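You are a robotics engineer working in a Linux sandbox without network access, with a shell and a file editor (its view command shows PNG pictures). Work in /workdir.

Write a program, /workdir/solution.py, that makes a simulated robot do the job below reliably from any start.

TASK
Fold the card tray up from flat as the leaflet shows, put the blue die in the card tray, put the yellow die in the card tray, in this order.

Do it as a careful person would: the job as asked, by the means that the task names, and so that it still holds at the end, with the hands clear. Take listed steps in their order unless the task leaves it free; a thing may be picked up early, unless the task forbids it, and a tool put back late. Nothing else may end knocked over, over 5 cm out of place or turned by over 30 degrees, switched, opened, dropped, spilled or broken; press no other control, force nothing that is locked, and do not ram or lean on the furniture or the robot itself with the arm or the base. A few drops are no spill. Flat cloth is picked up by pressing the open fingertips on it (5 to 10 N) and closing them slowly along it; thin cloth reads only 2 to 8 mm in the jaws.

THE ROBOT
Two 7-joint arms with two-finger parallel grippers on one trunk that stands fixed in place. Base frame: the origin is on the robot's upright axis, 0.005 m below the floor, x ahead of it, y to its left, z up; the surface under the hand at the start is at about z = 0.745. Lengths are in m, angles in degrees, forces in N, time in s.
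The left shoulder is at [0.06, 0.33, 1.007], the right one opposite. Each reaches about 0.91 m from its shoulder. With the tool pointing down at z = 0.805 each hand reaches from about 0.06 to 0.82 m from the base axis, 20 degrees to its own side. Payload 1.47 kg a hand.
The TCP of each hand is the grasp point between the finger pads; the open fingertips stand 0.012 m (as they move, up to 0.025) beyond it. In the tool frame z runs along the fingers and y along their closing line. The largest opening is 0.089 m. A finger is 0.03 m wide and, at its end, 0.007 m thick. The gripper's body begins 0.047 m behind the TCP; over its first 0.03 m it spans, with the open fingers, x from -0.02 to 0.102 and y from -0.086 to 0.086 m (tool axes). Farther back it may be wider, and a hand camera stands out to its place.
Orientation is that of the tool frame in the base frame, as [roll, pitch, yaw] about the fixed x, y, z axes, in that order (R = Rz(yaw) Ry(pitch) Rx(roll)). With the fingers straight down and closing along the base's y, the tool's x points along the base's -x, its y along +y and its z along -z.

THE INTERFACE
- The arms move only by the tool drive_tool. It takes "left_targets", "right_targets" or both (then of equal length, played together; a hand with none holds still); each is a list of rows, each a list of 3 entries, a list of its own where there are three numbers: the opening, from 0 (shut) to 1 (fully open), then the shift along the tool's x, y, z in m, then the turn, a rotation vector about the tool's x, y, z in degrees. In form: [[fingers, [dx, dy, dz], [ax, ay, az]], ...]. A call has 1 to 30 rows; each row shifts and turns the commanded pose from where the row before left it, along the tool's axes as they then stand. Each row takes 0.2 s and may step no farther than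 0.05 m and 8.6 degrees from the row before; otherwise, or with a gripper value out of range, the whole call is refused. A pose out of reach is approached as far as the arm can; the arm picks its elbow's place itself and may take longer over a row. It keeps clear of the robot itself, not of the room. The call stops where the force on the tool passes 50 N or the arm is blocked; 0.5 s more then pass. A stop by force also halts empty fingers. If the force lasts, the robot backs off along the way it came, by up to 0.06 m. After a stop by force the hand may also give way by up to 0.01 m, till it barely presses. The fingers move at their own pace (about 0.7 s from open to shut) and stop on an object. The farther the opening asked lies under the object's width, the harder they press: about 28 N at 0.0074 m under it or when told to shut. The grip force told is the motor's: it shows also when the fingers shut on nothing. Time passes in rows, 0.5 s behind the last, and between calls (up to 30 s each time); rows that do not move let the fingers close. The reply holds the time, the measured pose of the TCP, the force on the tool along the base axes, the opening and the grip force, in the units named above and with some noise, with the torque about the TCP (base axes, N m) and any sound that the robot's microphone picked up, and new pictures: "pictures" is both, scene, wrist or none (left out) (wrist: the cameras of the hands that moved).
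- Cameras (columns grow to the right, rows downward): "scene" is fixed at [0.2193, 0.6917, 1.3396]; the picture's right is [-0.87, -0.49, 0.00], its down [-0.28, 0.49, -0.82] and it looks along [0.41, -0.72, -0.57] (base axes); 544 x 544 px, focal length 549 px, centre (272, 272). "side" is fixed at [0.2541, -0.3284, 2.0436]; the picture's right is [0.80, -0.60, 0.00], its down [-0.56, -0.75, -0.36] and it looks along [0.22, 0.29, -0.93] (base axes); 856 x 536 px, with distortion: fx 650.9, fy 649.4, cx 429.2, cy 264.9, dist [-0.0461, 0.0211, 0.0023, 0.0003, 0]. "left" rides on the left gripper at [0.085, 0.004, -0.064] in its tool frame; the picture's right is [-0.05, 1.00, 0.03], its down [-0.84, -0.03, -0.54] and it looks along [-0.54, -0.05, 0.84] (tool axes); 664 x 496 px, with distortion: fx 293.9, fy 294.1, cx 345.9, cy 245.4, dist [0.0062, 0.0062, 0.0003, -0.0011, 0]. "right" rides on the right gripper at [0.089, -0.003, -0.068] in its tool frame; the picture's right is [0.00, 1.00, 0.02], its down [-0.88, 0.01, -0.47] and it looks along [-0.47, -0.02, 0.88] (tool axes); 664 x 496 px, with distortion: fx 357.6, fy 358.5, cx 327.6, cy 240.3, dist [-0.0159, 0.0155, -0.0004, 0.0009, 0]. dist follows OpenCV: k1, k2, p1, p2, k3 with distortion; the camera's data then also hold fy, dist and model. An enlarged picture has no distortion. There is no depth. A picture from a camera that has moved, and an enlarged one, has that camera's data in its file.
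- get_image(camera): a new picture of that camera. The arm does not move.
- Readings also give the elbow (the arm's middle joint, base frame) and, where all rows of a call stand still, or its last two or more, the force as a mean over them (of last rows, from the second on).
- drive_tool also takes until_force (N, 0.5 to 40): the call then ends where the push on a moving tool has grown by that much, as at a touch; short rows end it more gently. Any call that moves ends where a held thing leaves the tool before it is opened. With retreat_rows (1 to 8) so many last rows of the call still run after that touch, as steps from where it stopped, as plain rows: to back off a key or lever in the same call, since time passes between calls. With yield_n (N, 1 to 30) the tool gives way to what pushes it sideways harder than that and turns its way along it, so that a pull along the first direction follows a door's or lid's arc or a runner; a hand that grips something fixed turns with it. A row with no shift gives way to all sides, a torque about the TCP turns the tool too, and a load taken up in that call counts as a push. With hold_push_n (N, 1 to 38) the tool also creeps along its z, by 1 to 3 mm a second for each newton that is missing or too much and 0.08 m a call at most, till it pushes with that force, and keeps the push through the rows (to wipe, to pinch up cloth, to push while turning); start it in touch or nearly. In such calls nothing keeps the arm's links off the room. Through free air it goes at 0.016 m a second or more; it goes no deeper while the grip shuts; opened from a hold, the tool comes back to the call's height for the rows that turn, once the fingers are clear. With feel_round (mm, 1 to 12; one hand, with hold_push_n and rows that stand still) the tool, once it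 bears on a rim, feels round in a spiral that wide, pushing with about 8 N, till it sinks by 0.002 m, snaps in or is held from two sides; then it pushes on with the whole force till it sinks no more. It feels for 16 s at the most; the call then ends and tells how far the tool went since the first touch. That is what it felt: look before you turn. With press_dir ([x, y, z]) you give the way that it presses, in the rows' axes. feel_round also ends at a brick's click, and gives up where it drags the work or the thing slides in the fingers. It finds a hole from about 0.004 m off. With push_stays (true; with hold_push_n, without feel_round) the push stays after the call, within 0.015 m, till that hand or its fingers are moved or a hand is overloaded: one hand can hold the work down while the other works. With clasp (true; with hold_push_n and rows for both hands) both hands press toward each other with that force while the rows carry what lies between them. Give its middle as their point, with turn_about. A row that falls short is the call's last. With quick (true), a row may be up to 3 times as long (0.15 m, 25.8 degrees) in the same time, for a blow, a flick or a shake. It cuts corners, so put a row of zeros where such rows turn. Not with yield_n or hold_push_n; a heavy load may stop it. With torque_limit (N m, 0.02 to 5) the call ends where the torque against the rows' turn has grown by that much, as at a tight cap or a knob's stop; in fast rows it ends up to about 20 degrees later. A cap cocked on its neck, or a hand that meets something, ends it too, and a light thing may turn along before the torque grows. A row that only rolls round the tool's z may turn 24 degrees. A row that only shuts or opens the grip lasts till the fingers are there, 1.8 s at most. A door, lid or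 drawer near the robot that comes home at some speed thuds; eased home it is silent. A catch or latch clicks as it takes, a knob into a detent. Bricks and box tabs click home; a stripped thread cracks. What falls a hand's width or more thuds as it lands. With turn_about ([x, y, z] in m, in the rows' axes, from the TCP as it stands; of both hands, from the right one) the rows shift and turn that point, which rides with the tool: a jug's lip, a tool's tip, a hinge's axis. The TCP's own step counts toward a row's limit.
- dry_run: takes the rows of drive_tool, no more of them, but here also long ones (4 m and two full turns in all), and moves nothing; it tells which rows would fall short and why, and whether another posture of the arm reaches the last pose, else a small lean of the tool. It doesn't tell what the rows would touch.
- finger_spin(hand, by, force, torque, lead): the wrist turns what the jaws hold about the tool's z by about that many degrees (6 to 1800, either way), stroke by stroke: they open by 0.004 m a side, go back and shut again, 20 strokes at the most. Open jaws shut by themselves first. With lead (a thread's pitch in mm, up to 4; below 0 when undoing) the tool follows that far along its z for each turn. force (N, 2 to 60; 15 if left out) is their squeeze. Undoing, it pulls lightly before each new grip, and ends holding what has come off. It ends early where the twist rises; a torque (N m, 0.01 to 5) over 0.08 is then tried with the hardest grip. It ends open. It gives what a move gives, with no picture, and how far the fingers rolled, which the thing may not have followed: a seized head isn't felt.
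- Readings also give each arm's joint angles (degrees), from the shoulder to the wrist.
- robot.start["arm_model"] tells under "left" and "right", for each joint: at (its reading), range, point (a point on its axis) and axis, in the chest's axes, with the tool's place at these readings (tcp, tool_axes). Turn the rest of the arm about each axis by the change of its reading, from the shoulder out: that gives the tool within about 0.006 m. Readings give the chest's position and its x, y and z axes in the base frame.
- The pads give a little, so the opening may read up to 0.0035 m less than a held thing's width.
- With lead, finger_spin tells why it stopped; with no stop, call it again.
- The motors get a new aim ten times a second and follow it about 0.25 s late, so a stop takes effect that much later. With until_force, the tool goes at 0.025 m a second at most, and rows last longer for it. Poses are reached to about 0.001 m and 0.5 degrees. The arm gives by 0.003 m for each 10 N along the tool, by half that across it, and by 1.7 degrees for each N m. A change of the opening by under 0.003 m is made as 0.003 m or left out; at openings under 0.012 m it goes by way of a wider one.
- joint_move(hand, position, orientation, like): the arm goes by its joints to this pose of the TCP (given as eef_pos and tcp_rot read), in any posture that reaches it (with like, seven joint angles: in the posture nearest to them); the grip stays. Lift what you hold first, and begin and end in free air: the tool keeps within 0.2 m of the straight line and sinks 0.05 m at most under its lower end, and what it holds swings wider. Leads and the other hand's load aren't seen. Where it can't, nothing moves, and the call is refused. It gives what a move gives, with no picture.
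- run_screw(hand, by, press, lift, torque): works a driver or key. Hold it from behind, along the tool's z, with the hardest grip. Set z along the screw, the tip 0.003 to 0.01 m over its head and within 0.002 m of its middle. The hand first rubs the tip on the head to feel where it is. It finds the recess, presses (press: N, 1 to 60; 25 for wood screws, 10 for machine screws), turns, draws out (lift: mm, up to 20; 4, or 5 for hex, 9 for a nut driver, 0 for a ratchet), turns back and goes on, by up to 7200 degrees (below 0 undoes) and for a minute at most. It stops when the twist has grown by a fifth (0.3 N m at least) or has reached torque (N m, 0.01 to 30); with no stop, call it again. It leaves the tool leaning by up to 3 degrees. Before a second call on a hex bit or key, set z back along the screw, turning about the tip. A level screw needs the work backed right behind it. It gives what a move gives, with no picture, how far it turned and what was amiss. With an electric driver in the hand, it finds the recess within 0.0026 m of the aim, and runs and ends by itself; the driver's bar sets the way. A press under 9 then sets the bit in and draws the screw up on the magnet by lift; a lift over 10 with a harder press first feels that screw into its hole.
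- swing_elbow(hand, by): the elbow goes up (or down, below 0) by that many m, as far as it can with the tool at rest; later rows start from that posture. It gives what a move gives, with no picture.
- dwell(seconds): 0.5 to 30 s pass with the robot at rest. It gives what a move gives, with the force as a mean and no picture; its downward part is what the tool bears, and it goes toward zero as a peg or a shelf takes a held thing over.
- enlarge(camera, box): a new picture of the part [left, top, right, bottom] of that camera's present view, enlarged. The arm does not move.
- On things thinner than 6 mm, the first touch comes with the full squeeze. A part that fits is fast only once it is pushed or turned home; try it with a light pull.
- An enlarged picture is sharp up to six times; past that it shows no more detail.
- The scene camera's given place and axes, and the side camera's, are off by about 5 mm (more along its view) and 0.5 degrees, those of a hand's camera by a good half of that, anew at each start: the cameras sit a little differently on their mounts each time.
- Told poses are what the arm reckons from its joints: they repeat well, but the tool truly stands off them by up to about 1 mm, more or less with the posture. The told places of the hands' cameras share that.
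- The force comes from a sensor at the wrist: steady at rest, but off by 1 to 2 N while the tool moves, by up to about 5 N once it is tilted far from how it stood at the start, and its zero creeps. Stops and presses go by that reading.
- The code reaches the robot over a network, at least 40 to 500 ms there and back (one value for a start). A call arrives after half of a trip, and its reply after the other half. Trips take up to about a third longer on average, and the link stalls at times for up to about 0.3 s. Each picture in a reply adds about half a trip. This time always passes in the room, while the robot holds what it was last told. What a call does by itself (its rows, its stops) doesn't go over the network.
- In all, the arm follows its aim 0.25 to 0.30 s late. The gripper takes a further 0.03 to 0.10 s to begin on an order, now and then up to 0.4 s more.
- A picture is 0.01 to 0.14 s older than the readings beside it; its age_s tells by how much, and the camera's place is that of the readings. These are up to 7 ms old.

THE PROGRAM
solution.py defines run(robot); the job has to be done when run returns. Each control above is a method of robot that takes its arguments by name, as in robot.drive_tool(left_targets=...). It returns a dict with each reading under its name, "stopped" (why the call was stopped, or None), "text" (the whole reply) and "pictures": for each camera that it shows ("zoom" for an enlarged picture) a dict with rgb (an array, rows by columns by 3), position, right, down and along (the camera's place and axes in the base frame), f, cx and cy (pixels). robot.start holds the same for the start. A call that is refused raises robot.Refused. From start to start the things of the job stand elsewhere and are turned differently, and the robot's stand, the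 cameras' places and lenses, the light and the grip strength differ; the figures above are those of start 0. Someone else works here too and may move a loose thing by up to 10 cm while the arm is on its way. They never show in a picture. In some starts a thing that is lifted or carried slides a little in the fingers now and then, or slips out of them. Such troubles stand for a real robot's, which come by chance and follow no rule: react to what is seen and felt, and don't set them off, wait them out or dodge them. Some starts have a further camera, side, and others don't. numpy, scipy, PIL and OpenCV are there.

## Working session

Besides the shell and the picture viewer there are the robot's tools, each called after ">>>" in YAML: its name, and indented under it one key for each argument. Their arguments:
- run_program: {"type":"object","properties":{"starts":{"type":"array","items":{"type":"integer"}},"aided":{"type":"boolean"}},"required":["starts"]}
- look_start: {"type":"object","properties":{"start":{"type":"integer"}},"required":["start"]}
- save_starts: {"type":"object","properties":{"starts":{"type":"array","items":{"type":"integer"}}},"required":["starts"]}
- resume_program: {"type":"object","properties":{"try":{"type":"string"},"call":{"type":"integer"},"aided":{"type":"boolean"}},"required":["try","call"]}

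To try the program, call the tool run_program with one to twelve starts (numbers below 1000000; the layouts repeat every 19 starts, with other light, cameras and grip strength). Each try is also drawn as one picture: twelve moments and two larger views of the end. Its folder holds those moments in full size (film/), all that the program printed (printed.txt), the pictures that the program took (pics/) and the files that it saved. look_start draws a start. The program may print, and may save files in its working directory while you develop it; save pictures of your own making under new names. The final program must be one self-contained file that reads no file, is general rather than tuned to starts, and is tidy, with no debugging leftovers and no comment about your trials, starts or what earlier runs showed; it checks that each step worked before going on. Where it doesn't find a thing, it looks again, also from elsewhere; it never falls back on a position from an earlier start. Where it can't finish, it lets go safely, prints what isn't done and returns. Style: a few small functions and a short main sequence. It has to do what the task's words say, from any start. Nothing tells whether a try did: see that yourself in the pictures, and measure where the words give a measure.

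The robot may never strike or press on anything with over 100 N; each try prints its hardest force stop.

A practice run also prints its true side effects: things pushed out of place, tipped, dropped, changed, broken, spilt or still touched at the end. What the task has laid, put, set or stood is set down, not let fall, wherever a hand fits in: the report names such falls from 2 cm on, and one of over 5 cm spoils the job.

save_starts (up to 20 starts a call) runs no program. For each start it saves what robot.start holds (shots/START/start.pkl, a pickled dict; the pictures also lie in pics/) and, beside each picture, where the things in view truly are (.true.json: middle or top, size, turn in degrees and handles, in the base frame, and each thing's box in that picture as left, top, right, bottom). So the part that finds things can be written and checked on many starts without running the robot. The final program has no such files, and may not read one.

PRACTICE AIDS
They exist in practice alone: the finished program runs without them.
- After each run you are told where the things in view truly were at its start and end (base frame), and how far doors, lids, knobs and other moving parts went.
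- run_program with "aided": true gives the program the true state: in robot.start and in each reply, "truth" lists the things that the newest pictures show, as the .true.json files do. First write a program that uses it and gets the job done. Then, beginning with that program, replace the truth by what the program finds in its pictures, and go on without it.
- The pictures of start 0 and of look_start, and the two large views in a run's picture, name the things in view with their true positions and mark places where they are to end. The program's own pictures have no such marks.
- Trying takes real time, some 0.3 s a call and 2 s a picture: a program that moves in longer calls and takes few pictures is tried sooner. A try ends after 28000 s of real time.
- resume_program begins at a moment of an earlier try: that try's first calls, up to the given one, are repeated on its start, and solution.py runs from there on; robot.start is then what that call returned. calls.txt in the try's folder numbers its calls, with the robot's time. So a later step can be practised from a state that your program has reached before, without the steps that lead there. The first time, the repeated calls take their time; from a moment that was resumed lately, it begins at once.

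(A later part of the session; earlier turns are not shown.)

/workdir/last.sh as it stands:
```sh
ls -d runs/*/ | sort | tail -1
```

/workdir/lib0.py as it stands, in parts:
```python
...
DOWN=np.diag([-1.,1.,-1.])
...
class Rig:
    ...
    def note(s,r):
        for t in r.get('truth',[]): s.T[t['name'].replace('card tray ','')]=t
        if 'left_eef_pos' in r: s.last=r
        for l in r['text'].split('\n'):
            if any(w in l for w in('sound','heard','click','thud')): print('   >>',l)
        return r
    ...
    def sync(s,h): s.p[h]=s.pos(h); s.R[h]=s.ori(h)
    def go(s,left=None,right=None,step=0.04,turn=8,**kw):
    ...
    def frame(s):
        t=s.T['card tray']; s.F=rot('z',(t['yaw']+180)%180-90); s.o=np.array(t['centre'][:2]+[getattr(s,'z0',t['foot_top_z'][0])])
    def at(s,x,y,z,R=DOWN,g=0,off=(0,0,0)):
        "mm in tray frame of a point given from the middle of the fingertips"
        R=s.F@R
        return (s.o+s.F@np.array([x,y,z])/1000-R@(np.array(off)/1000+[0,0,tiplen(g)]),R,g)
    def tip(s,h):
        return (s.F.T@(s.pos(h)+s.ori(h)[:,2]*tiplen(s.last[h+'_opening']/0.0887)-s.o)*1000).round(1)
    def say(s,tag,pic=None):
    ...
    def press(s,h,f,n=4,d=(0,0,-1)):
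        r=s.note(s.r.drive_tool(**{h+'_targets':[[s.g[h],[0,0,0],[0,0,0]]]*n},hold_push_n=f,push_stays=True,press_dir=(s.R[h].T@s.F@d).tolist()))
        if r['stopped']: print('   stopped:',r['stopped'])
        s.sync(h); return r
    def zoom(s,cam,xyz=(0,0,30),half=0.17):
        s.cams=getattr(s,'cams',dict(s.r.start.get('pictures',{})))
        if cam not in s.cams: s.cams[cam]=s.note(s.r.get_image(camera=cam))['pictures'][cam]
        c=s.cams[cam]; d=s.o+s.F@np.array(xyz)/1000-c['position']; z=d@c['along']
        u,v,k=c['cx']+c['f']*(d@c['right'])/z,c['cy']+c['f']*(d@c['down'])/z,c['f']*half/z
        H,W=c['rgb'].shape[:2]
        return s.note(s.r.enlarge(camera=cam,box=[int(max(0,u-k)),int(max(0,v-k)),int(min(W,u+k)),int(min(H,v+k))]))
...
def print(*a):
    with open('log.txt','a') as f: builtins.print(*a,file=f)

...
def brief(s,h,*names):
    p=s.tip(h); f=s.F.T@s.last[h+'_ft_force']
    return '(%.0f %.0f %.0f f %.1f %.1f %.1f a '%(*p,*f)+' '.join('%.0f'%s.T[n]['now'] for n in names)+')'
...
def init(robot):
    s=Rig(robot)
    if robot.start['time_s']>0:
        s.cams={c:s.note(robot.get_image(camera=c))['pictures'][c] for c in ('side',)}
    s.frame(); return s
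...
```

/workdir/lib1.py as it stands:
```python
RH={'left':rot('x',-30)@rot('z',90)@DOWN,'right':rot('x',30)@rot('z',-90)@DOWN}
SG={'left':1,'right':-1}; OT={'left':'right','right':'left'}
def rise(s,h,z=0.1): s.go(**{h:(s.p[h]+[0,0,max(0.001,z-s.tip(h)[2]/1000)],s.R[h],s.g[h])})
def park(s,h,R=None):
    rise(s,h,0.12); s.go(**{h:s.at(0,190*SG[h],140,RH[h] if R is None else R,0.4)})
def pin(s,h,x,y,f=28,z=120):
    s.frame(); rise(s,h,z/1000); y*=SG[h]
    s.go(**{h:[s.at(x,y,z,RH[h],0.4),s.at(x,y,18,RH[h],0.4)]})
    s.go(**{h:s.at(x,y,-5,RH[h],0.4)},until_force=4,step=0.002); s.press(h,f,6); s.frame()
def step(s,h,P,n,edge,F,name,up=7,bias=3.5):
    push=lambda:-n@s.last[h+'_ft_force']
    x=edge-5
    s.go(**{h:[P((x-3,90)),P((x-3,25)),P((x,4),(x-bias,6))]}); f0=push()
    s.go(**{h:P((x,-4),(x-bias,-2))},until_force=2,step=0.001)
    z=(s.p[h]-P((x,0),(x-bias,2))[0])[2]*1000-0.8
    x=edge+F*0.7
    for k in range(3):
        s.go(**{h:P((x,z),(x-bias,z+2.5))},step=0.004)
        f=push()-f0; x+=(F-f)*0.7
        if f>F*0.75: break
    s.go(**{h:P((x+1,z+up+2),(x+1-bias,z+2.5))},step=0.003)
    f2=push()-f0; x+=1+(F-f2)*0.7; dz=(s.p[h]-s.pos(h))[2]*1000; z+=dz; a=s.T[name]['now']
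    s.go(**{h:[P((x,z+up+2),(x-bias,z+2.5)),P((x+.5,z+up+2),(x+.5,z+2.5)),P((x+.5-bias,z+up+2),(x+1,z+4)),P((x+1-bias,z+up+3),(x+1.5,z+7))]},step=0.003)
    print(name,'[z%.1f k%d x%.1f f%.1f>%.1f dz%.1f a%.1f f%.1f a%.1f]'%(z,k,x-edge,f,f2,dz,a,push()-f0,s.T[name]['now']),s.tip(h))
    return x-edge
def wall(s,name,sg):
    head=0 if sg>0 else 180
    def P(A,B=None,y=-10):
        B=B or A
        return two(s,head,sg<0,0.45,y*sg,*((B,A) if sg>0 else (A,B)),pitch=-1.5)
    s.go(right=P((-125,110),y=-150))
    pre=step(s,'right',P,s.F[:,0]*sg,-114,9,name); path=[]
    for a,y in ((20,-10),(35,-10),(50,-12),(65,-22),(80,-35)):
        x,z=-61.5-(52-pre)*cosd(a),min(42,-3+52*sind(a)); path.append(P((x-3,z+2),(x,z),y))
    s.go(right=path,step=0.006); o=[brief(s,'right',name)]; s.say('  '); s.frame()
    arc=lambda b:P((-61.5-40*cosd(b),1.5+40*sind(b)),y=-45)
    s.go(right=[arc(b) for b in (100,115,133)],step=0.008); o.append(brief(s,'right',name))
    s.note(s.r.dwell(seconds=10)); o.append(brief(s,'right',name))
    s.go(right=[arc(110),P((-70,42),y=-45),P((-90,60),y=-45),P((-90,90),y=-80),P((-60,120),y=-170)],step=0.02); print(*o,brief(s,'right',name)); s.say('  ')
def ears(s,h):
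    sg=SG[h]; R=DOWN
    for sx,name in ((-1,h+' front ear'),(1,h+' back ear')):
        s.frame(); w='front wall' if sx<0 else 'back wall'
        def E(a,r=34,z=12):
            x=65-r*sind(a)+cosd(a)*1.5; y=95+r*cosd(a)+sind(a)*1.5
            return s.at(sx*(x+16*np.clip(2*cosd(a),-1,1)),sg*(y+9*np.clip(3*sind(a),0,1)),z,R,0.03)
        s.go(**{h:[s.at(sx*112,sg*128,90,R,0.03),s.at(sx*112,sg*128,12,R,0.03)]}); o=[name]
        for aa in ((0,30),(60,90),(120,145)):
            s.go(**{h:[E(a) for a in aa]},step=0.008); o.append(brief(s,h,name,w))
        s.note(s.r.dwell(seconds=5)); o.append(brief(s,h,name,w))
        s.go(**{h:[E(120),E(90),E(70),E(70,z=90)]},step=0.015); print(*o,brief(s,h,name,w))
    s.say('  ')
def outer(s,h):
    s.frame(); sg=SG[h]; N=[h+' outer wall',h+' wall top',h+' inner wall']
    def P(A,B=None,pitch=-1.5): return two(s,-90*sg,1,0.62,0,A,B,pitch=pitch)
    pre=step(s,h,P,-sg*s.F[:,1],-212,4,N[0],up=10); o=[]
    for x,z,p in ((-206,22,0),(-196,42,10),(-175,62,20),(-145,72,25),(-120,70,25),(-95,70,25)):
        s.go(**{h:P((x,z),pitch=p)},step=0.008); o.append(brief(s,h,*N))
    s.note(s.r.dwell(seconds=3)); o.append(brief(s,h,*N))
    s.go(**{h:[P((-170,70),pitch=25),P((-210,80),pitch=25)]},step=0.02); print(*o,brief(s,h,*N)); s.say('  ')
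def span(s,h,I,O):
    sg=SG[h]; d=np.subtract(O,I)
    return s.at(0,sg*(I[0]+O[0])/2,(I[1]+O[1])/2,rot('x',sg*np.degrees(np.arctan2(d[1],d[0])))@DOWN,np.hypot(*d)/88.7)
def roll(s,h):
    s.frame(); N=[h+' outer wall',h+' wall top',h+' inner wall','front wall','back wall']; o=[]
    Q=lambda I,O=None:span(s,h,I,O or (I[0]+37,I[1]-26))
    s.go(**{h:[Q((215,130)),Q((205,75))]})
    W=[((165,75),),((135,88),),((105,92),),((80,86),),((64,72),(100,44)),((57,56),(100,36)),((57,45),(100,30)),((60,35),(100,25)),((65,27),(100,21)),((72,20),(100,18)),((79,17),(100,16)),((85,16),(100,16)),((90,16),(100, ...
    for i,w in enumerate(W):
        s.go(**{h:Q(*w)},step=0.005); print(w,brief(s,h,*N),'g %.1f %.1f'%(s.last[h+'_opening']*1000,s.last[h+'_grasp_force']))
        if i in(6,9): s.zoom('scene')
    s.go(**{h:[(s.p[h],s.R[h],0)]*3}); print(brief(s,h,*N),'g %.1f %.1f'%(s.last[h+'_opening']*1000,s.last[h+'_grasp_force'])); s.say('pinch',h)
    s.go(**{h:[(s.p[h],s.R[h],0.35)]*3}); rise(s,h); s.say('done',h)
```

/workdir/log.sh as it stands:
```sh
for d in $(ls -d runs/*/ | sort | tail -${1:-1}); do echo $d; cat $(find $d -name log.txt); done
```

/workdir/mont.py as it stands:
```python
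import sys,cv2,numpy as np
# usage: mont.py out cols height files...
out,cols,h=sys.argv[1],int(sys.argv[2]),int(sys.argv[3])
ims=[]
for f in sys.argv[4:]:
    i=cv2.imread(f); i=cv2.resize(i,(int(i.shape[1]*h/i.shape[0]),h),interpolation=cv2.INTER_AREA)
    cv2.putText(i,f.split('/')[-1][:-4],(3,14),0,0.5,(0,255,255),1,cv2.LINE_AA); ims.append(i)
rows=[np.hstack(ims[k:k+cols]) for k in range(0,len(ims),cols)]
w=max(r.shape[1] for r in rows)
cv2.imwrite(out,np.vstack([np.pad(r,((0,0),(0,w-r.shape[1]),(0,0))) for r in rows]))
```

```bash
cd /workdir && sh log.sh
```

```text
runs/019_start3/
 |L -13.6,45.9,10.5 f -6.2,3.0,26.6 |R 77.4,-168.3,120.0 f 0.2,0.3,-0.4 |FB 0 76 l:e 0 0 w 0 0 0 r:e 0 0 w 0 0 0 | 0,0,2 -90.0 0 gap 999 t 41
touch L 15.5,47.1,11.0 f 0.8,0.7,1.5 m [ 0.    0.06 -0.04] R 77.6,-168.2,119.6 f 0.1,-0.2,-0.5 a 0.0 d 1.0,0.0,2.0 -0.3 0
press L 16.0,46.8,10.3 f -5.4,5.8,27.8 m [ 0.2   0.53 -0.21] R 77.3,-168.2,119.9 f 0.2,0.1,-0.4 a 0.0 d 1.0,0.0,2.0 -0.3 0
down L 15.1,46.7,10.4 f -5.1,5.8,27.6 m [ 0.15  0.54 -0.17] R -137.2,-9.0,1.8 f 0.0,0.6,0.2 a 0.0 d 0.0,0.0,2.0 -0.3 0
-111 L 15.1,46.7,10.4 f -5.1,5.5,27.5 m [ 0.18  0.52 -0.16] R -131.1,-7.9,1.9 f -3.8,0.0,3.3 a -0.0 d 0.0,0.0,2.0 -0.3 0
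-108 L 15.9,46.6,10.4 f -3.9,5.0,26.7 m [ 0.15  0.53 -0.12] R -129.9,-7.6,2.0 f -7.3,0.0,4.0 a -0.0 d 1.0,0.0,2.0 -0.0 0
-108 L 15.8,46.6,10.4 f -3.7,4.2,26.2 m [ 0.11  0.51 -0.08] R -129.8,-7.6,2.0 f -7.3,-0.2,3.9 a -0.0 d 1.0,0.0,2.0 -0.0 0
-108 L 15.8,46.6,10.4 f -3.9,4.0,26.3 m [ 0.13  0.47 -0.07] R -129.8,-7.6,2.0 f -7.1,-0.1,3.8 a -0.0 d 1.0,0.0,2.0 -0.0 0
-105 L 16.6,46.7,10.5 f -2.7,3.8,26.0 m [ 0.11  0.44 -0.01] R -128.3,-7.1,1.7 f -8.9,0.2,4.0 a -0.0 d 3.0,0.0,2.0 0.2 0
-105 L 16.6,46.7,10.4 f -4.2,4.1,28.0 m [ 0.15  0.48 -0.01] R -128.2,-7.0,1.6 f -8.7,0.1,4.1 a -0.0 d 3.0,0.0,2.0 0.2 0
-102 L 18.1,46.4,10.4 f -1.8,3.4,26.6 m [0.13 0.32 0.03] R -125.5,-7.3,1.5 f -9.2,0.1,2.8 a -0.0 d 5.0,-1.0,2.0 0.8 0
-102 L 17.9,46.4,10.4 f -2.1,3.4,26.5 m [0.1  0.29 0.06] R -125.3,-7.5,1.5 f -9.0,0.3,2.7 a -0.0 d 5.0,-1.0,2.0 0.8 0
off L 17.8,46.3,10.4 f -2.4,3.7,26.8 m [0.12 0.26 0.03] R -141.2,-10.5,110.0 f 0.3,0.1,-0.6 a 0.0 d 5.0,-1.0,2.0 0.8 0
touch L 15.4,45.0,11.3 f 0.1,0.1,0.1 m [ 0.    0.02 -0.02] R -145.6,-6.6,109.9 f 0.0,0.0,-0.9 a 0.0 d 0.0,0.0,2.0 -0.1 0
press L 16.2,44.5,10.3 f -6.4,6.5,28.4 m [ 0.19  0.55 -0.21] R -146.0,-6.5,110.1 f -0.1,-0.1,-0.8 a 0.0 d 0.0,0.0,2.0 -0.1 0
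down L 16.4,44.4,10.3 f -6.1,6.1,28.3 m [ 0.2   0.56 -0.2 ] R -136.6,46.0,1.5 f 0.6,-0.1,0.2 a 0.0 d 0.0,0.0,2.0 -0.1 0
-111 L 16.5,44.4,10.3 f -6.0,6.3,28.0 m [ 0.17  0.54 -0.19] R -131.0,47.3,2.0 f -3.1,-0.1,2.7 a -0.0 d 0.0,0.0,2.0 -0.1 0
-108 L 16.5,44.4,10.3 f -5.8,5.8,27.6 m [ 0.18  0.52 -0.18] R -130.6,48.1,1.9 f -6.9,-0.5,3.4 a -0.0 d 0.0,0.0,2.0 -0.1 0
-108 L 16.7,44.3,10.3 f -5.5,5.9,27.8 m [ 0.16  0.54 -0.19] R -130.3,47.9,1.8 f -6.8,0.3,3.2 a 0.0 d 0.0,0.0,2.0 -0.1 0
-108 L 16.7,44.3,10.3 f -5.5,5.9,27.7 m [ 0.15  0.52 -0.18] R -130.3,47.9,1.8 f -6.7,0.2,3.3 a -0.0 d 0.0,0.0,2.0 -0.2 0
-105 L 18.2,44.1,10.6 f -3.5,4.6,26.1 m [ 0.12  0.43 -0.13] R -128.2,48.2,1.8 f -8.4,-0.1,3.6 a -0.0 d 2.0,-0.0,2.0 -0.4 0
-105 L 18.1,44.1,10.5 f -3.5,4.7,25.9 m [ 0.1   0.4  -0.12] R -128.1,48.2,1.8 f -8.4,-0.1,3.5 a -0.0 d 2.0,-0.0,2.0 -0.4 0
-102 L 19.0,43.8,10.2 f -3.1,3.6,27.4 m [ 0.12  0.34 -0.03] R -126.6,48.9,1.7 f -9.3,0.2,3.5 a -0.0 d 4.0,-0.1,2.0 -0.5 0
-102 L 18.9,43.8,10.3 f -2.7,3.4,27.1 m [ 0.09  0.32 -0.07] R -126.5,48.9,1.7 f -9.3,0.1,3.8 a -0.0 d 4.0,-0.1,2.0 -0.5 0
off L 18.9,43.7,10.3 f -2.5,3.5,27.0 m [ 0.1   0.31 -0.07] R -141.3,44.1,110.3 f -0.1,0.0,-1.2 a 0.0 d 4.0,-0.1,2.0 -0.5 0
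touch L 0.6,44.6,11.2 f 0.2,0.1,0.8 m [ 0.01  0.04 -0.02] R -145.3,42.2,110.0 f -0.1,0.1,-0.8 a 0.0 d -1.0,0.0,2.0 0.6 0
press L 1.7,44.3,10.3 f -4.4,3.2,27.2 m [ 0.22  0.51 -0.24] R -145.7,42.2,110.2 f 0.0,0.1,-0.8 a 0.0 d -1.0,0.0,2.0 0.6 0
down L 3.6,44.2,10.3 f -4.2,3.2,27.5 m [ 0.26  0.51 -0.25] R -137.9,-8.8,1.6 f 0.3,-0.1,-0.3 a 0.0 d 0.0,0.0,2.0 -0.4 0
-111 L 3.6,44.2,10.3 f -4.1,3.2,27.3 m [ 0.23  0.52 -0.23] R -131.2,-7.8,1.8 f -5.9,-0.8,3.4 a -0.0 d 0.0,0.0,2.0 -0.4 0
-108 L 3.9,44.2,10.3 f -3.3,2.7,26.9 m [ 0.25  0.53 -0.16] R -130.4,-7.9,1.8 f -8.2,-0.2,4.1 a -0.0 d 0.0,0.0,2.0 -0.2 0
-108 L 4.0,44.2,10.3 f -3.3,2.9,26.8 m [ 0.22  0.52 -0.14] R -130.3,-7.8,1.8 f -8.1,-0.1,3.9 a -0.0 d 0.0,0.0,2.0 -0.2 0
-108 L 4.0,44.2,10.2 f -3.4,2.9,26.7 m [ 0.22  0.5  -0.13] R -130.3,-7.8,1.8 f -7.9,0.0,4.0 a -0.0 d 1.0,-0.0,2.0 -0.2 0
-105 L 4.9,44.3,9.9 f -2.5,2.0,26.7 m [0.21 0.49 0.04] R -128.4,-7.7,1.5 f -9.6,0.5,3.9 a -0.0 d 3.0,-0.1,2.0 0.4 0
-105 L 4.9,44.3,9.9 f -2.5,1.8,26.7 m [0.23 0.46 0.07] R -128.3,-7.7,1.5 f -9.3,0.5,4.1 a -0.0 d 3.0,-0.1,2.0 0.4 0
-102 L 6.4,43.8,9.5 f -1.7,1.8,26.6 m [0.19 0.35 0.2 ] R -125.0,-7.3,1.2 f -10.0,0.4,3.0 a -0.0 d 6.0,-0.1,2.0 0.9 0
-102 L 6.4,43.8,9.5 f -1.6,1.7,26.9 m [0.24 0.36 0.22] R -125.0,-7.3,1.1 f -10.4,0.4,3.9 a -0.0 d 6.0,-0.1,2.0 0.9 0
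off L 6.4,43.7,9.5 f -1.8,2.0,27.1 m [0.23 0.37 0.18] R -140.9,-10.7,110.1 f 0.1,-0.2,-0.8 a 0.1 d 6.0,-0.1,2.0 0.9 0
```

```bash
cd /workdir
python - <<'EOF'
t=open('/workdir/lib1.py').read()
a=t.index('def rise'); b=t.index('def step')
t=t[:a]+'''def rise(s,h,z=0.1):
    if h in s.__dict__.setdefault('pins',{}): s.go(**{h:(s.pins.pop(h)+[0,0,0.001],s.R[h],s.g[h])},step=0.005)
    s.go(**{h:(s.p[h]+[0,0,max(0.001,z-s.tip(h)[2]/1000)],s.R[h],s.g[h])})
def park(s,h,R=None):
    rise(s,h,0.12); s.go(**{h:s.at(0,190*SG[h],140,RH[h] if R is None else R,0.4)})
def pin(s,h,x,y,lean=(0,0),f=28,z=120):
    rise(s,h,z/1000); s.frame(); y*=SG[h]
    s.go(**{h:[s.at(x,y,z,RH[h],0.4),s.at(x,y,18,RH[h],0.4)]}); f0=np.array(s.last[h+'_ft_force'])
    s.go(**{h:s.at(x,y,-5,RH[h],0.4)},until_force=4,step=0.002); s.pins[h]=s.p[h].copy(); s.press(h,f,6)
    o=[]
    for k in range(2):
        e=s.F@[*lean,0]+(s.last[h+'_ft_force']-f0)*[1,1,0]; o.append((s.F.T@e).round(1)[:2])
        if np.linalg.norm(e)<2: break
        s.note(s.r.drive_tool(**{h+'_targets':[[0.4,(s.R[h].T@e*0.0006/3).tolist(),[0,0,0]]]*3+[[0.4,[0,0,0],[0,0,0]]]*2},hold_push_n=f,push_stays=True,press_dir=(-s.R[h][2]).tolist())); s.sync(h)
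    print('pin',*o,(s.F.T@(s.last[h+'_ft_force']-f0)).round(1),s.tip(h),(s.F.T@(s.T['card tray']['centre']-s.o)*1000).round()); s.frame()
'''+t[b:]
t=t[:t.index('def roll')]+'''def roll(s,h,pics=()):
    s.frame(); N=[h+' outer wall',h+' wall top',h+' inner wall','front wall','back wall',h+' front ear',h+' back ear']; o=[]
    Q=lambda I,O=None:span(s,h,I,O or (I[0]+29,I[1]-34))
    s.go(**{h:[Q((215,130)),Q((200,75))]})
    W=[((165,78),),((137,93),),((108,100),),((84,96),),((74,85),),((69,77),(104,46)),((67,67),(103,42)),((66,57),(102,37)),((66,48),(101,32)),((66,40),(100.5,28)),((69,31),(100,24)),((75,24),(100,21)),((82,20),(100,19)),((87,19),(100,19))]
    for i,w in enumerate(W):
        s.go(**{h:Q(*w)},step=0.005); print(w[0],brief(s,h,*N),'g %.1f %.1f'%(s.last[h+'_opening']*1000,s.last[h+'_grasp_force']))
        if i in pics: s.zoom('scene')
        if s.last[h+'_ft_force'][2]>30: break
    else:
        s.go(**{h:[s.at(0,94.6*SG[h],19,DOWN,0)]*3}); print(brief(s,h,*N),'g %.1f %.1f'%(s.last[h+'_opening']*1000,s.last[h+'_grasp_force']))
    s.say('pinch',h)
    s.go(**{h:[(s.p[h],s.R[h],0.35)]*3}); rise(s,h); s.say('done',h)
'''
open('/workdir/lib1.py','w').write(t)
EOF
cat > e9.py <<'EOF'
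def run(robot):
    s=init(robot); s.say('','scene left right')
    pin(s,'left',15,45,(-5,0),z=25); wall(s,'front wall',1)
    if s.T['front wall']['now']<50: return
    pin(s,'left',0,50,z=25); ears(s,'right'); park(s,'right'); park(s,'left',DOWN)
    pin(s,'right',0,42); ears(s,'left'); park(s,'left'); outer(s,'left'); park(s,'left'); park(s,'right')
    pin(s,'left',0,42); outer(s,'right'); park(s,'right',DOWN); s.say('outer','left'); s.zoom('scene')
    roll(s,'right',(5,8,11)); park(s,'right'); park(s,'left',DOWN); s.zoom('scene')
EOF
cat lib0.py lib1.py e9.py > solution.py
```

```text
(no output)
```

>>> resume_program:
  try: "runs/018_start3"
  call: 18
  aided: true

```text
start 3: the program ran to its end; ended at 294 s after 139 calls; force stops 0; side effects: none; picture: runs/020_start3/film.png
truly, at the start (base frame, m): card tray middle [0.494, 0.032, 0.738], turned -88.0 degrees; blue die middle [0.572, 0.286, 0.749], turned 62.0 degrees; card tray inside top [0.498, 0.032, 0.739], turned -88.0 degrees; yellow die middle [0.551, -0.357, 0.747], turned -157.0 degrees; card tray left inner wall middle [0.488, 0.216, 0.738], turned to 0.0 degrees (shut 90.0, open 0.0); card tray left wall top middle [0.489, 0.187, 0.738], turned to 0.0 degrees (shut 90.0, open 0.0); card tray left outer wall middle [0.49, 0.157, 0.738], turned to 0.0 degrees (shut 90.0, open 0.0); card tray left front ear middle [0.403, 0.151, 0.738], turned to 0.0 degrees (shut 90.0, open 0.0); card tray left back ear middle [0.577, 0.157, 0.738], turned to 0.0 degrees (shut 90.0, open 0.0); card tray right inner wall middle [0.5, -0.152, 0.738], turned to 0.0 degrees (shut 90.0, open 0.0); card tray right front ear middle [0.412, -0.093, 0.738], turned to 0.0 degrees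 (shut 90.0, open 0.0); card tray right wall top middle [0.499, -0.123, 0.738], turned to 0.0 degrees (shut 90.0, open 0.0); card tray right outer wall middle [0.498, -0.093, 0.738], turned to 0.0 degrees (shut 90.0, open 0.0); card tray right back ear middle [0.585, -0.087, 0.738], turned to 0.0 degrees (shut 90.0, open 0.0); card tray front wall middle [0.406, 0.029, 0.738], turned to 0.0 degrees (shut 90.0, open 0.0); card tray back wall middle [0.582, 0.035, 0.738], turned to 0.0 degrees (shut 90.0, open 0.0)
truly, at the end (base frame, m): card tray middle [0.493, 0.029, 0.738], turned -88.0 degrees; blue die middle [0.572, 0.286, 0.749], turned 62.0 degrees; card tray inside top [0.497, 0.029, 0.739], turned -88.0 degrees; yellow die middle [0.551, -0.357, 0.747], turned -157.0 degrees; card tray left inner wall middle [0.489, 0.18, 0.806], turned to 1.4 degrees (shut 90.0, open 0.0); card tray right inner wall middle [0.497, -0.082, 0.803], turned to 63.0 degrees (shut 90.0, open 0.0); card tray right wall top middle [0.498, -0.101, 0.784], turned to 24.5 degrees (shut 90.0, open 0.0); card tray left wall top middle [0.489, 0.165, 0.78], turned to 11.1 degrees (shut 90.0, open 0.0); card tray left outer wall middle [0.49, 0.146, 0.758], turned to 47.9 degrees (shut 90.0, open 0.0); card tray right outer wall middle [0.497, -0.085, 0.759], turned to 53.2 degrees (shut 90.0, open 0.0); card tray left front ear middle [0.45, 0.125, 0.768], turned to 84.6 degrees (shut 90.0, open 0.0); card tray left back ear middle [0.532, 0.129, 0.769], turned to 83.3 degrees (shut 90.0, open 0.0); card tray right back ear middle [0.538, -0.067, 0.769], turned to 85.0 degrees (shut 90.0, open 0.0); card tray right front ear middle [0.456, -0.069, 0.768], turned to 84.5 degrees (shut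 90.0, open 0.0); card tray front wall middle [0.426, 0.027, 0.764], turned to 77.8 degrees (shut 90.0, open 0.0); card tray back wall middle [0.561, 0.031, 0.764], turned to 76.6 degrees (shut 90.0, open 0.0)
truly, parts that move: card tray left inner wall turns from 90 (shut) to 0 (open) degrees: 0 at the start, 0 to 13.6 on the way, 1.4 at the end; card tray left wall top turns from 90 (shut) to 0 (open) degrees: 0 at the start, 0 to 27.8 on the way, 11.1 at the end; card tray left outer wall turns from 90 (shut) to 0 (open) degrees: 0 at the start, 0 to 89.6 on the way, 47.9 at the end; card tray left front ear turns from 90 (shut) to 0 (open) degrees: 0 at the start, 0 to 146.7 on the way, 84.6 at the end; card tray left back ear turns from 90 (shut) to 0 (open) degrees: 0 at the start, 0 to 143.5 on the way, 83.3 at the end; card tray right inner wall turns from 90 (shut) to 0 (open) degrees: 0 at the start, 0 to 108.8 on the way, 63 at the end; card tray right front ear turns from 90 (shut) to 0 (open) degrees: 0 at the start, 0 to 145.6 on the way, 84.5 at the end; card tray right wall top turns from 90 (shut) to 0 (open) degrees: 0 at the start, 0 to 52.6 on the way, 24.5 at the end
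```

```bash
cd /workdir && sh log.sh; python mont.py /tmp/m.png 3 450 $(ls $(sh last.sh)pics/*zoom.png)
```

```text
runs/020_start3/
 |L -13.6,45.9,10.5 f -6.2,3.0,26.6 |R 77.4,-168.3,120.0 f 0.2,0.3,-0.4 |FB 0 76 l:e 0 0 w 0 0 0 r:e 0 0 w 0 0 0 | 0,0,2 -90.0 0 gap 999 t 41
pin [-8.6  3.4] [-2.3 -2.5] [ 4.2 -0.7 18.1] [15.  46.8 10.4] [ 1. -1.  2.]
front wall [z1.4 k0 x7.4 f8.9>9.0 dz1.7 a6.5 f6.3 a10.0] [-128.1  -12.4    6.2]
   |L 14.7,46.7,10.3 f 1.1,0.7,28.7 |R -89.3,-34.0,42.7 f -4.0,2.6,0.0 |FB 74 76 l:e 0 0 w 0 0 0 r:e 0 0 w 0 0 0 | 3,-1,2 -88.0 0 gap 40 t 65
(-89 -34 43 f -4.0 2.6 0.0 a 74) (-52 -44 32 f -3.1 0.0 2.4 a 132) (-52 -44 31 f -2.4 1.0 1.6 a 133) (-76 -170 120 f 0.2 0.2 -0.6 a 79)
   |L 13.3,47.2,10.3 f 0.8,1.0,29.2 |R -76.4,-170.4,120.2 f 0.2,0.2,-0.6 |FB 79 76 l:e 0 0 w 0 0 0 r:e 0 0 w 0 0 0 | 0,0,2 -88.0 0 gap 15 t 81
pin [-6.9  5.4] [-1.9 -0.6] [-2.4  0.9 29.6] [-0.5 49.7 10.4] [ 1. -0.  2.]
right front ear (-66 -134 12 f -1.3 0.2 -0.3 a 23 90) (-32 -105 12 f 1.6 -1.2 1.8 a 104 84) (-29 -77 11 f 0.9 -0.8 -0.6 a 146 78) (-29 -77 11 f 1.1 -0.3 -0.1 a 145 78) (-45 -117 90 f 0.4 -0.1 -1.0 a 84 75)
right back ear (64 -134 11 f 1.8 0.1 -1.0 a 23 89) (30 -104 12 f 0.6 -1.3 0.7 a 108 87) (27 -77 12 f -0.8 -0.1 -0.2 a 144 74) (28 -77 12 f -0.2 -0.6 -0.8 a 145 73) (44 -116 90 f 0.4 0.2 -0.8 a 85 72)
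   |L -1.5,49.8,10.4 f -0.9,0.4,26.8 |R 43.6,-116.4,89.7 f 0.4,0.2,-0.8 |FB 75 72 l:e 0 0 w 0 0 0 r:e 84 85 w 0 0 0 | 0,0,2 -88.0 0 gap 29 t 126
pin [-7.9 -5.1] [-2.5 -0.4] [-0.7 -0.6 28.9] [  0.8 -40.9  10.3] [2. 1. 2.]
left front ear (-66 134 11 f -1.6 -0.1 0.4 a 20 90) (-31 104 12 f 0.2 0.9 0.8 a 106 88) (-29 76 11 f 0.6 0.5 0.7 a 147 79) (-28 76 11 f 0.8 0.2 0.4 a 146 78) (-45 117 89 f 0.2 -0.2 0.3 a 85 74)
left back ear (65 133 12 f 2.0 -0.2 0.0 a 24 90) (31 104 12 f -0.4 0.8 1.2 a 106 87) (27 76 11 f -0.7 0.3 0.5 a 144 76) (27 76 11 f -0.6 0.1 0.6 a 143 76) (44 116 90 f 0.2 -0.3 0.3 a 83 73)
   |L 43.8,115.9,89.8 f 0.2,-0.3,0.3 |R -1.4,-41.7,10.2 f -0.8,-0.8,27.8 |FB 74 73 l:e 85 83 w 0 0 0 r:e 84 85 w 0 0 0 | 0,0,2 -88.0 0 gap 24 t 180
left outer wall [z0.8 k0 x3.6 f3.0>5.2 dz0.8 a3.3 f4.0 a4.5] [  1.3 227.2  10.1]
(1 223 22 f 0.5 2.7 0.3 a 9 6 6) (0 212 39 f 1.0 3.5 1.1 a 14 12 11) (1 190 56 f 0.8 2.4 1.0 a 20 28 14) (0 160 65 f 1.2 2.4 0.8 a 45 22 8) (0 135 62 f 0.5 2.1 1.3 a 67 17 4) (0 109 63 f 0.1 1.6 1.4 a 90 15 3) (0 110 63 f 0.4 1.6 1.2 a 90 15 3) (-1 224 74 f 0.5 0.5 0.2 a 48 11 1)
   |L -0.6,224.5,73.5 f 0.5,0.5,0.2 |R -1.3,-41.7,10.2 f -1.1,-1.4,28.5 |FB 74 73 l:e 85 83 w 48 11 1 r:e 84 85 w 0 0 0 | 0,0,2 -88.0 0 gap 52 t 206
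pin [-7.   5.9] [-2.3 -0.1] [-1.1 -0.7 27.9] [-0.9 43.1 10.4] [0. 0. 2.]
right outer wall [z0.7 k0 x2.6 f4.5>5.2 dz1.2 a3.2 f5.2 a4.5] [  -0.5 -228.4   10.8]
(0 -223 21 f -0.4 -4.3 -0.4 a 8 7 7) (0 -212 39 f -0.6 -3.2 0.0 a 14 13 12) (1 -189 57 f -0.2 -2.3 -0.5 a 18 33 13) (1 -159 65 f 0.3 -2.6 0.4 a 41 33 11) (0 -134 63 f 0.1 -2.0 0.6 a 67 23 5) (0 -109 63 f -0.4 -1.4 0.9 a 89 21 4) (0 -109 63 f -0.8 -1.2 0.7 a 89 20 3) (0 -224 73 f -0.1 0.0 -0.8 a 48 15 1)
   |L -0.8,42.9,10.5 f -1.0,-0.1,29.0 |R 0.4,-223.7,73.3 f -0.1,0.0,-0.8 |FB 74 73 l:e 85 83 w 48 11 1 r:e 84 85 w 48 15 1 | 0,0,2 -88.0 0 gap 51 t 246
outer |L -0.8,42.9,10.5 f -0.6,-0.7,28.1 |R -0.5,-188.6,139.7 f 0.1,-0.0,-0.7 |FB 74 73 l:e 85 83 w 48 11 1 r:e 84 85 w 48 15 1 | 0,0,2 -88.0 0 gap 142 t 250
(165, 78) (1 -178 60 f -0.1 0.0 -0.8 a 48 15 1 74 73 84 85) g 45.1 0.0
(137, 93) (1 -150 75 f 0.1 -0.5 -0.7 a 63 17 2 74 73 84 85) g 44.9 0.0
(108, 100) (0 -121 82 f 0.3 -0.5 -0.8 a 79 18 2 74 73 86 86) g 44.9 0.1
(84, 96) (-0 -98 78 f -0.5 -0.9 -0.5 a 90 21 4 74 73 92 92) g 44.9 0.1
(74, 85) (0 -87 68 f 0.2 -0.7 1.6 a 93 30 9 74 73 99 98) g 45.1 0.5
(69, 77) (0 -85 61 f -0.1 -0.7 2.3 a 94 41 12 74 73 102 101) g 45.6 1.0
(67, 67) (-0 -83 55 f -0.5 -0.5 2.8 a 94 53 14 74 73 105 105) g 45.6 1.7
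(66, 57) (0 -82 49 f 0.5 0.3 3.7 a 94 46 40 74 73 103 104) g 42.0 1.8
(66, 48) (0 -82 45 f -1.2 -1.7 8.4 a 93 36 67 74 73 102 101) g 39.1 2.1
(66, 40) (0 -81 42 f -4.0 -4.9 15.4 a 92 27 88 74 73 96 95) g 39.6 6.0
(69, 31) (0 -82 40 f -6.4 -7.0 23.2 a 91 23 99 74 74 94 94) g 38.4 15.3
(75, 24) (0 -82 38 f -7.2 -4.6 27.8 a 91 23 104 75 74 93 93) g 39.1 23.5
(82, 20) (0 -82 37 f -6.3 0.0 29.9 a 90 24 106 75 75 92 92) g 39.1 23.5
(87, 19) (0 -83 36 f -5.3 2.1 29.4 a 89 26 107 76 76 89 89) g 39.1 22.9
(0 -85 36 f -6.4 1.4 29.3 a 89 30 108 77 77 89 89) g 35.5 19.1
pinch |L -0.8,43.0,10.4 f -0.2,-0.8,27.1 |R 0.5,-85.1,36.2 f -6.4,1.4,29.3 |FB 77 77 l:e 85 83 w 48 11 1 r:e 89 89 w 89 30 109 | 1,-0,2 -88.0 0 gap 34 t 278
done |L -0.7,43.0,10.4 f -1.0,0.0,28.6 |R 0.0,-93.7,76.9 f 0.1,-0.0,-0.5 |FB 78 77 l:e 85 83 w 48 11 1 r:e 84 85 w 53 24 63 | 1,-0,2 -88.0 0 gap 32 t 282
```

View /tmp/m.png

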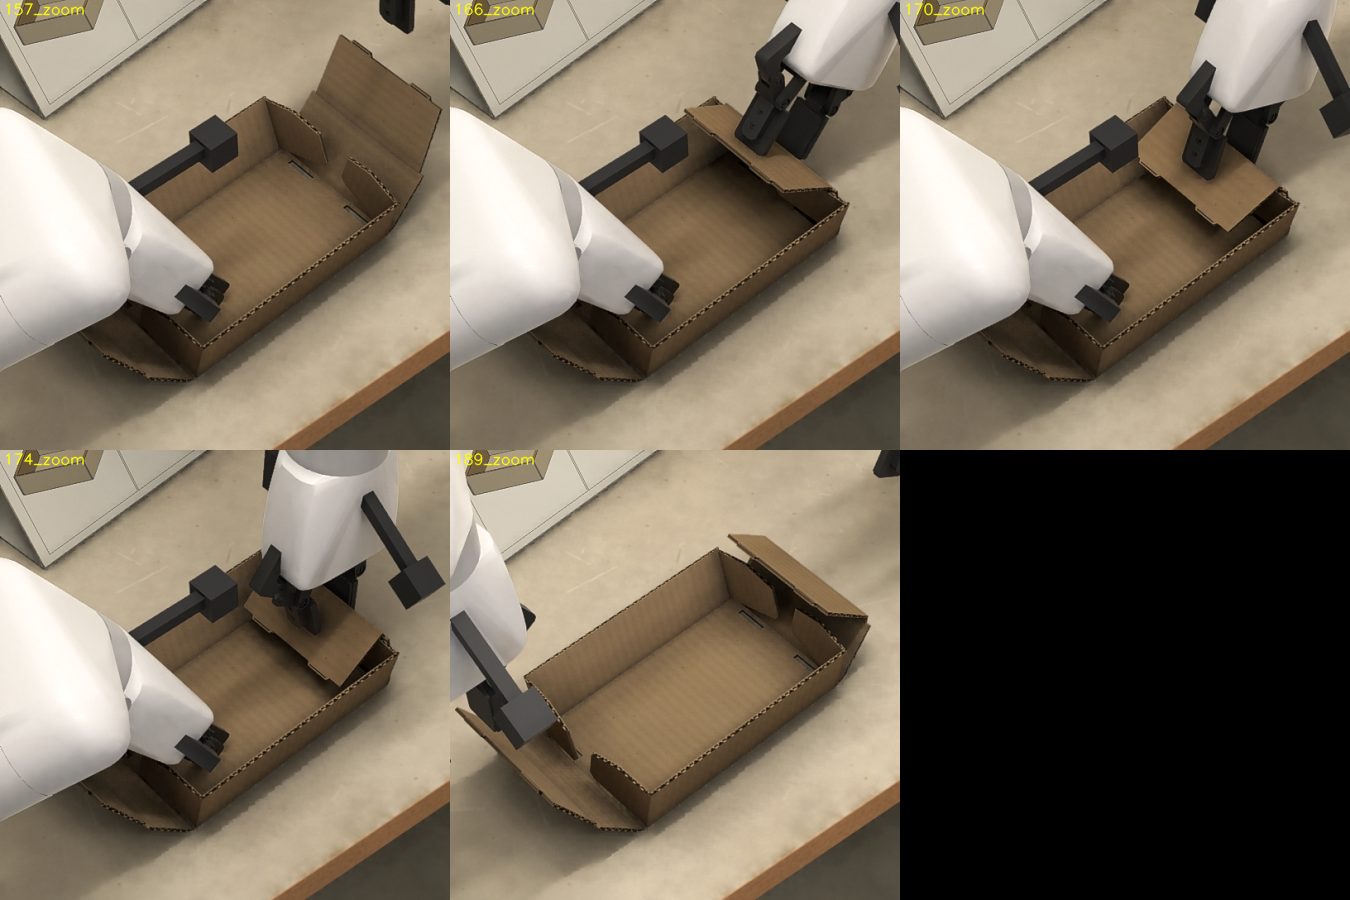

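```bash
cd /workdir
for r in 014_start3 015_start3; do echo $r; cut -c1-330 runs/$r/log.txt | tail -22; done
```

```text
014_start3
 |L -12.7,69.7,12.6 f -4.5,2.4,27.6 |R 83.1,-21.6,44.6 f 4.2,-1.0,1.7 |FB 0 85 l:e 0 0 w 0 0 0 r:e 0 0 w 0 0 0 | 0,0,2 -90 0
110 (62 -23 41 f 4.3 2.1 1.4 a 111) (112 -24 22 f 0.4 0.1 -0.2 a 56)
130 (52 -25 35 f 7.0 0.0 2.1 a 127) (112 -24 22 f 0.2 0.3 -0.5 a 65)
150 (49 -25 34 f 12.5 -1.5 12.8 a 129) (117 -25 25 f 0.2 0.0 -0.5 a 128)
165 (51 -25 32 f 9.2 -2.9 23.0 a 129) (116 -25 25 f 0.5 0.5 -0.5 a 128)
178 (53 -25 29 f 13.3 -2.6 29.3 a 130) (116 -25 25 f 0.2 -0.1 -0.4 a 76)
30 |L -12.1,68.9,12.3 f -3.4,0.5,28.8 |R 98.2,-24.8,32.8 f 0.3,-0.1,-0.5 |FB 0 76 l:e 0 -1 w 0 0 0 r:e 0 0 w 0 0 0 | -2,-1,2 -91 0
015_start3
 |L -12.7,69.7,12.6 f -4.5,2.4,27.6 |R 83.1,-21.6,44.6 f 4.2,-1.0,1.7 |FB 0 85 l:e 0 0 w 0 0 0 r:e 0 0 w 0 0 0 | 0,0,2 -90 0
120 0 (56 -26 36 f 5.0 -1.3 -0.1 a 119) (112 -23 27 f 0.2 -0.2 -0.2 a 61)
120 0 (56 -24 37 f 4.3 -0.1 0.4 a 120) (112 -24 26 f 0.3 0.2 -0.5 a 64)
120 10 (56 -24 36 f 4.9 0.8 -0.5 a 120) (56 -25 36 f 3.9 0.0 -0.1 a 121) (113 -24 27 f 0.2 0.0 -0.4 a 71)
120 30 (55 -24 37 f 4.0 1.1 -0.3 a 120) (56 -25 37 f 3.2 -0.2 0.5 a 120) (112 -24 27 f 0.2 0.0 -0.4 a 71)
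150 0 (45 -23 28 f 7.2 0.8 6.9 a 139) (112 -24 27 f 0.4 -0.2 -1.1 a 77)
165 0 (42 -21 24 f 6.8 1.8 15.9 a 146) (116 -25 30 f 0.1 -0.1 -0.4 a 82)
178 0 (43 -22 21 f 2.0 -2.6 25.0 a 148) (116 -25 30 f 0.1 0.3 -0.3 a 85)
178 20 (41 -22 19 f 0.8 -2.1 22.4 a 152) (39 -23 15 f 0.7 -1.1 17.0 a 160) (115 -26 29 f 0.2 0.0 -0.3 a 96)
30 |L -38.8,67.6,12.8 f -2.1,1.3,27.8 |R 97.8,-25.7,32.6 f 0.2,0.1,-0.6 |FB 0 96 l:e 0 -44 w 0 0 0 r:e 0 -44 w 0 0 0 | -2,-4,2 -93 0
60 |L -38.5,68.0,12.7 f -1.7,1.1,27.3 |R 97.8,-25.7,32.6 f 0.3,0.2,-0.8 |FB 0 96 l:e 0 -44 w 0 0 0 r:e 0 -44 w 0 0 0 | -2,-4,2 -93 0
```

```bash
cd /workdir && python - <<'EOF'
t=open('/workdir/lib1.py').read()
t=t.replace("RH[h],0.4)","RH[h],0.16)").replace("[[0.4,(s.R","[[0.16,(s.R").replace("[[0.4,[0,0,0]","[[0.16,[0,0,0]")
t=t.replace("def wall(s,name,sg):","def wall(s,name,sg,far=153):").replace("(100,115,133)","(100,115,130,142,far)")
t=t.replace("o.append(brief(s,'right',name))","o.append(brief(s,'right',name,*E))").replace("    head=0 if sg>0 else 180\n","    head=0 if sg>0 else 180; E=[h+' '+name.split()[0]+' ear' for h in SG]\n")
t=t.replace("s.go(right=[arc(110),P((-70,42),y=-45),P((-90,60),y=-45),","s.go(right=[arc(130),arc(110),arc(95),arc(80)],step=0.005); s.go(right=[P((-70,42),y=-45),P((-90,60),y=-45),")
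t=t.replace("[s.at(sx*112,sg*128,90,R,0.03),s.at(sx*112,sg*128,12,R,0.03)]","[s.at(sx*120,sg*110,90,R,0.03),s.at(sx*120,sg*110,12,R,0.03)]")
open('/workdir/lib1.py','w').write(t)
EOF
cat > e10.py <<'EOF'
def run(robot):
    s=init(robot); s.say('','scene left right')
    pin(s,'left',-8,45,(5,0)); wall(s,'back wall',-1)
    pin(s,'left',8,45,(-5,0),z=25); wall(s,'front wall',1); s.zoom('scene')
    if s.T['front wall']['now']<50: return
    pin(s,'left',0,50,z=25); ears(s,'right'); park(s,'right'); park(s,'left',DOWN)
    pin(s,'right',0,42); ears(s,'left'); park(s,'left'); outer(s,'left'); park(s,'left'); park(s,'right')
    pin(s,'left',0,42); outer(s,'right'); park(s,'right',DOWN); s.say('outer','left'); s.zoom('scene')
    roll(s,'right',(5,8,11)); park(s,'right'); park(s,'left',DOWN); s.zoom('scene')
EOF
cat lib0.py lib1.py e10.py > solution.py
```

```text
(no output)
```

>>> resume_program:
  try: "runs/018_start3"
  call: 2
  aided: true

```text
start 3: the program ran to its end; ended at 89 s after 39 calls; force stops 0; side effects: card tray is still touched; picture: runs/021_start3/film.png
truly, at the start (base frame, m): card tray middle [0.494, 0.032, 0.738], turned -88.0 degrees; blue die middle [0.572, 0.286, 0.749], turned 62.0 degrees; card tray inside top [0.498, 0.032, 0.739], turned -88.0 degrees; yellow die middle [0.551, -0.357, 0.747], turned -157.0 degrees; card tray left inner wall middle [0.488, 0.216, 0.738], turned to 0.0 degrees (shut 90.0, open 0.0); card tray left wall top middle [0.489, 0.187, 0.738], turned to 0.0 degrees (shut 90.0, open 0.0); card tray left outer wall middle [0.49, 0.157, 0.738], turned to 0.0 degrees (shut 90.0, open 0.0); card tray left front ear middle [0.403, 0.151, 0.738], turned to 0.0 degrees (shut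 90.0, open 0.0); card tray left back ear middle [0.577, 0.157, 0.738], turned to 0.0 degrees (shut 90.0, open 0.0); card tray right inner wall middle [0.5, -0.152, 0.738], turned to 0.0 degrees (shut 90.0, open 0.0); card tray right front ear middle [0.412, -0.093, 0.738], turned to 0.0 degrees (shut 90.0, open 0.0); card tray right wall top middle [0.499, -0.123, 0.738], turned to 0.0 degrees (shut 90.0, open 0.0); card tray right outer wall middle [0.498, -0.093, 0.738], turned to 0.0 degrees (shut 90.0, open 0.0); card tray right back ear middle [0.585, -0.087, 0.738], turned to 0.0 degrees (shut 90.0, open 0.0); card tray front wall middle [0.406, 0.029, 0.738], turned to 0.0 degrees (shut 90.0, open 0.0); card tray back wall middle [0.582, 0.035, 0.738], turned to 0.0 degrees (shut 90.0, open 0.0)
truly, at the end (base frame, m): card tray middle [0.5, 0.031, 0.738], turned -85.0 degrees; card tray inside top [0.504, 0.031, 0.739], turned -85.0 degrees; yellow die middle [0.551, -0.357, 0.747], turned -157.0 degrees; card tray left outer wall middle [0.489, 0.155, 0.738], turned to 0.1 degrees (shut 90.0, open 0.0); card tray left back ear middle [0.553, 0.158, 0.763], turned to -1.1 degrees (shut 90.0, open 0.0); card tray back wall middle [0.564, 0.037, 0.764], turned to 83.9 degrees (shut 90.0, open 0.0); card tray left wall top middle [0.486, 0.185, 0.738], turned to -0.0 degrees (shut 90.0, open 0.0); card tray left front ear middle [0.404, 0.144, 0.746], turned to 0.0 degrees (shut 90.0, open 0.0); card tray front wall middle [0.414, 0.022, 0.747], turned to 19.9 degrees (shut 90.0, open 0.0); card tray left inner wall middle [0.483, 0.214, 0.738], turned to -0.0 degrees (shut 90.0, open 0.0); card tray right front ear middle [0.427, -0.099, 0.746], turned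 to 0.0 degrees (shut 90.0, open 0.0); card tray right inner wall middle [0.518, -0.153, 0.738], turned to -0.0 degrees (shut 90.0, open 0.0); card tray right wall top middle [0.515, -0.123, 0.738], turned to 0.0 degrees (shut 90.0, open 0.0); card tray right outer wall middle [0.512, -0.094, 0.738], turned to 0.1 degrees (shut 90.0, open 0.0); card tray right back ear middle [0.577, -0.085, 0.763], turned to -1.1 degrees (shut 90.0, open 0.0); card tray leaflet middle [0.832, -0.137, 0.869], turned -83.0 degrees
truly, parts that move: card tray left inner wall turns from 90 (shut) to 0 (open) degrees: 0 at the start, 0 to 0 on the way, -0 at the end; card tray left wall top turns from 90 (shut) to 0 (open) degrees: 0 at the start, 0 to 0 on the way, -0 at the end; card tray left outer wall turns from 90 (shut) to 0 (open) degrees: 0 at the start, 0 to 0.1 on the way, 0.1 at the end; card tray left front ear turns from 90 (shut) to 0 (open) degrees: 0 at the start, 0 to 0 on the way, 0 at the end; card tray left back ear turns from 90 (shut) to 0 (open) degrees: 0 at the start, -15 to 0 on the way, -1.1 at the end; card tray right inner wall turns from 90 (shut) to 0 (open) degrees: 0 at the start, 0 to 0 on the way, -0 at the end; card tray right front ear turns from 90 (shut) to 0 (open) degrees: 0 at the start, 0 to 0 on the way, 0 at the end; card tray right wall top turns from 90 (shut) to 0 (open) degrees: 0 at the start, 0 to 0 on the way, 0 at the end
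```

```bash
cd /workdir && sh log.sh | grep -v '^   |L\|^pin \|^(.* -*22[23] '; python mont.py /tmp/m.png 3 450 $(ls $(sh last.sh)pics/*zoom.png)
```

```text
runs/021_start3/
 |L -0.4,80.3,119.5 f 0.6,-0.2,0.1 |R -19.3,-150.4,119.9 f 0.3,-0.3,-0.3 |FB 0 0 l:e 0 0 w 0 0 0 r:e 0 0 w 0 0 0 | 0,0,2 -88.0 0 gap 999 t 4
back wall [z-0.6 k0 x8.9 f7.7>8.0 dz-0.4 a9.0 f7.6 a11.5] [125.7 -14.9   7.5]
(89 -35 45 f 4.5 2.3 -0.2 a 73) (48 -44 29 f 3.4 -1.0 11.3 a 138 -6 -6) (46 -44 28 f 2.3 -0.3 9.7 a 142 -15 -15) (78 -170 121 f -0.1 0.2 -0.3 a 84)
front wall [z1.2 k0 x6.6 f9.5>9.5 dz1.6 a6.7 f5.0 a10.5] [-127.6  -13.3    6.8]
(-87 -38 43 f -0.1 -0.1 -0.5 a 20) (-42 -46 20 f 0.4 -0.1 -0.4 a 20 0 0) (-42 -46 20 f 0.4 -0.0 -0.3 a 20 0 0) (-78 -171 121 f 0.2 -0.2 -0.8 a 20)
```

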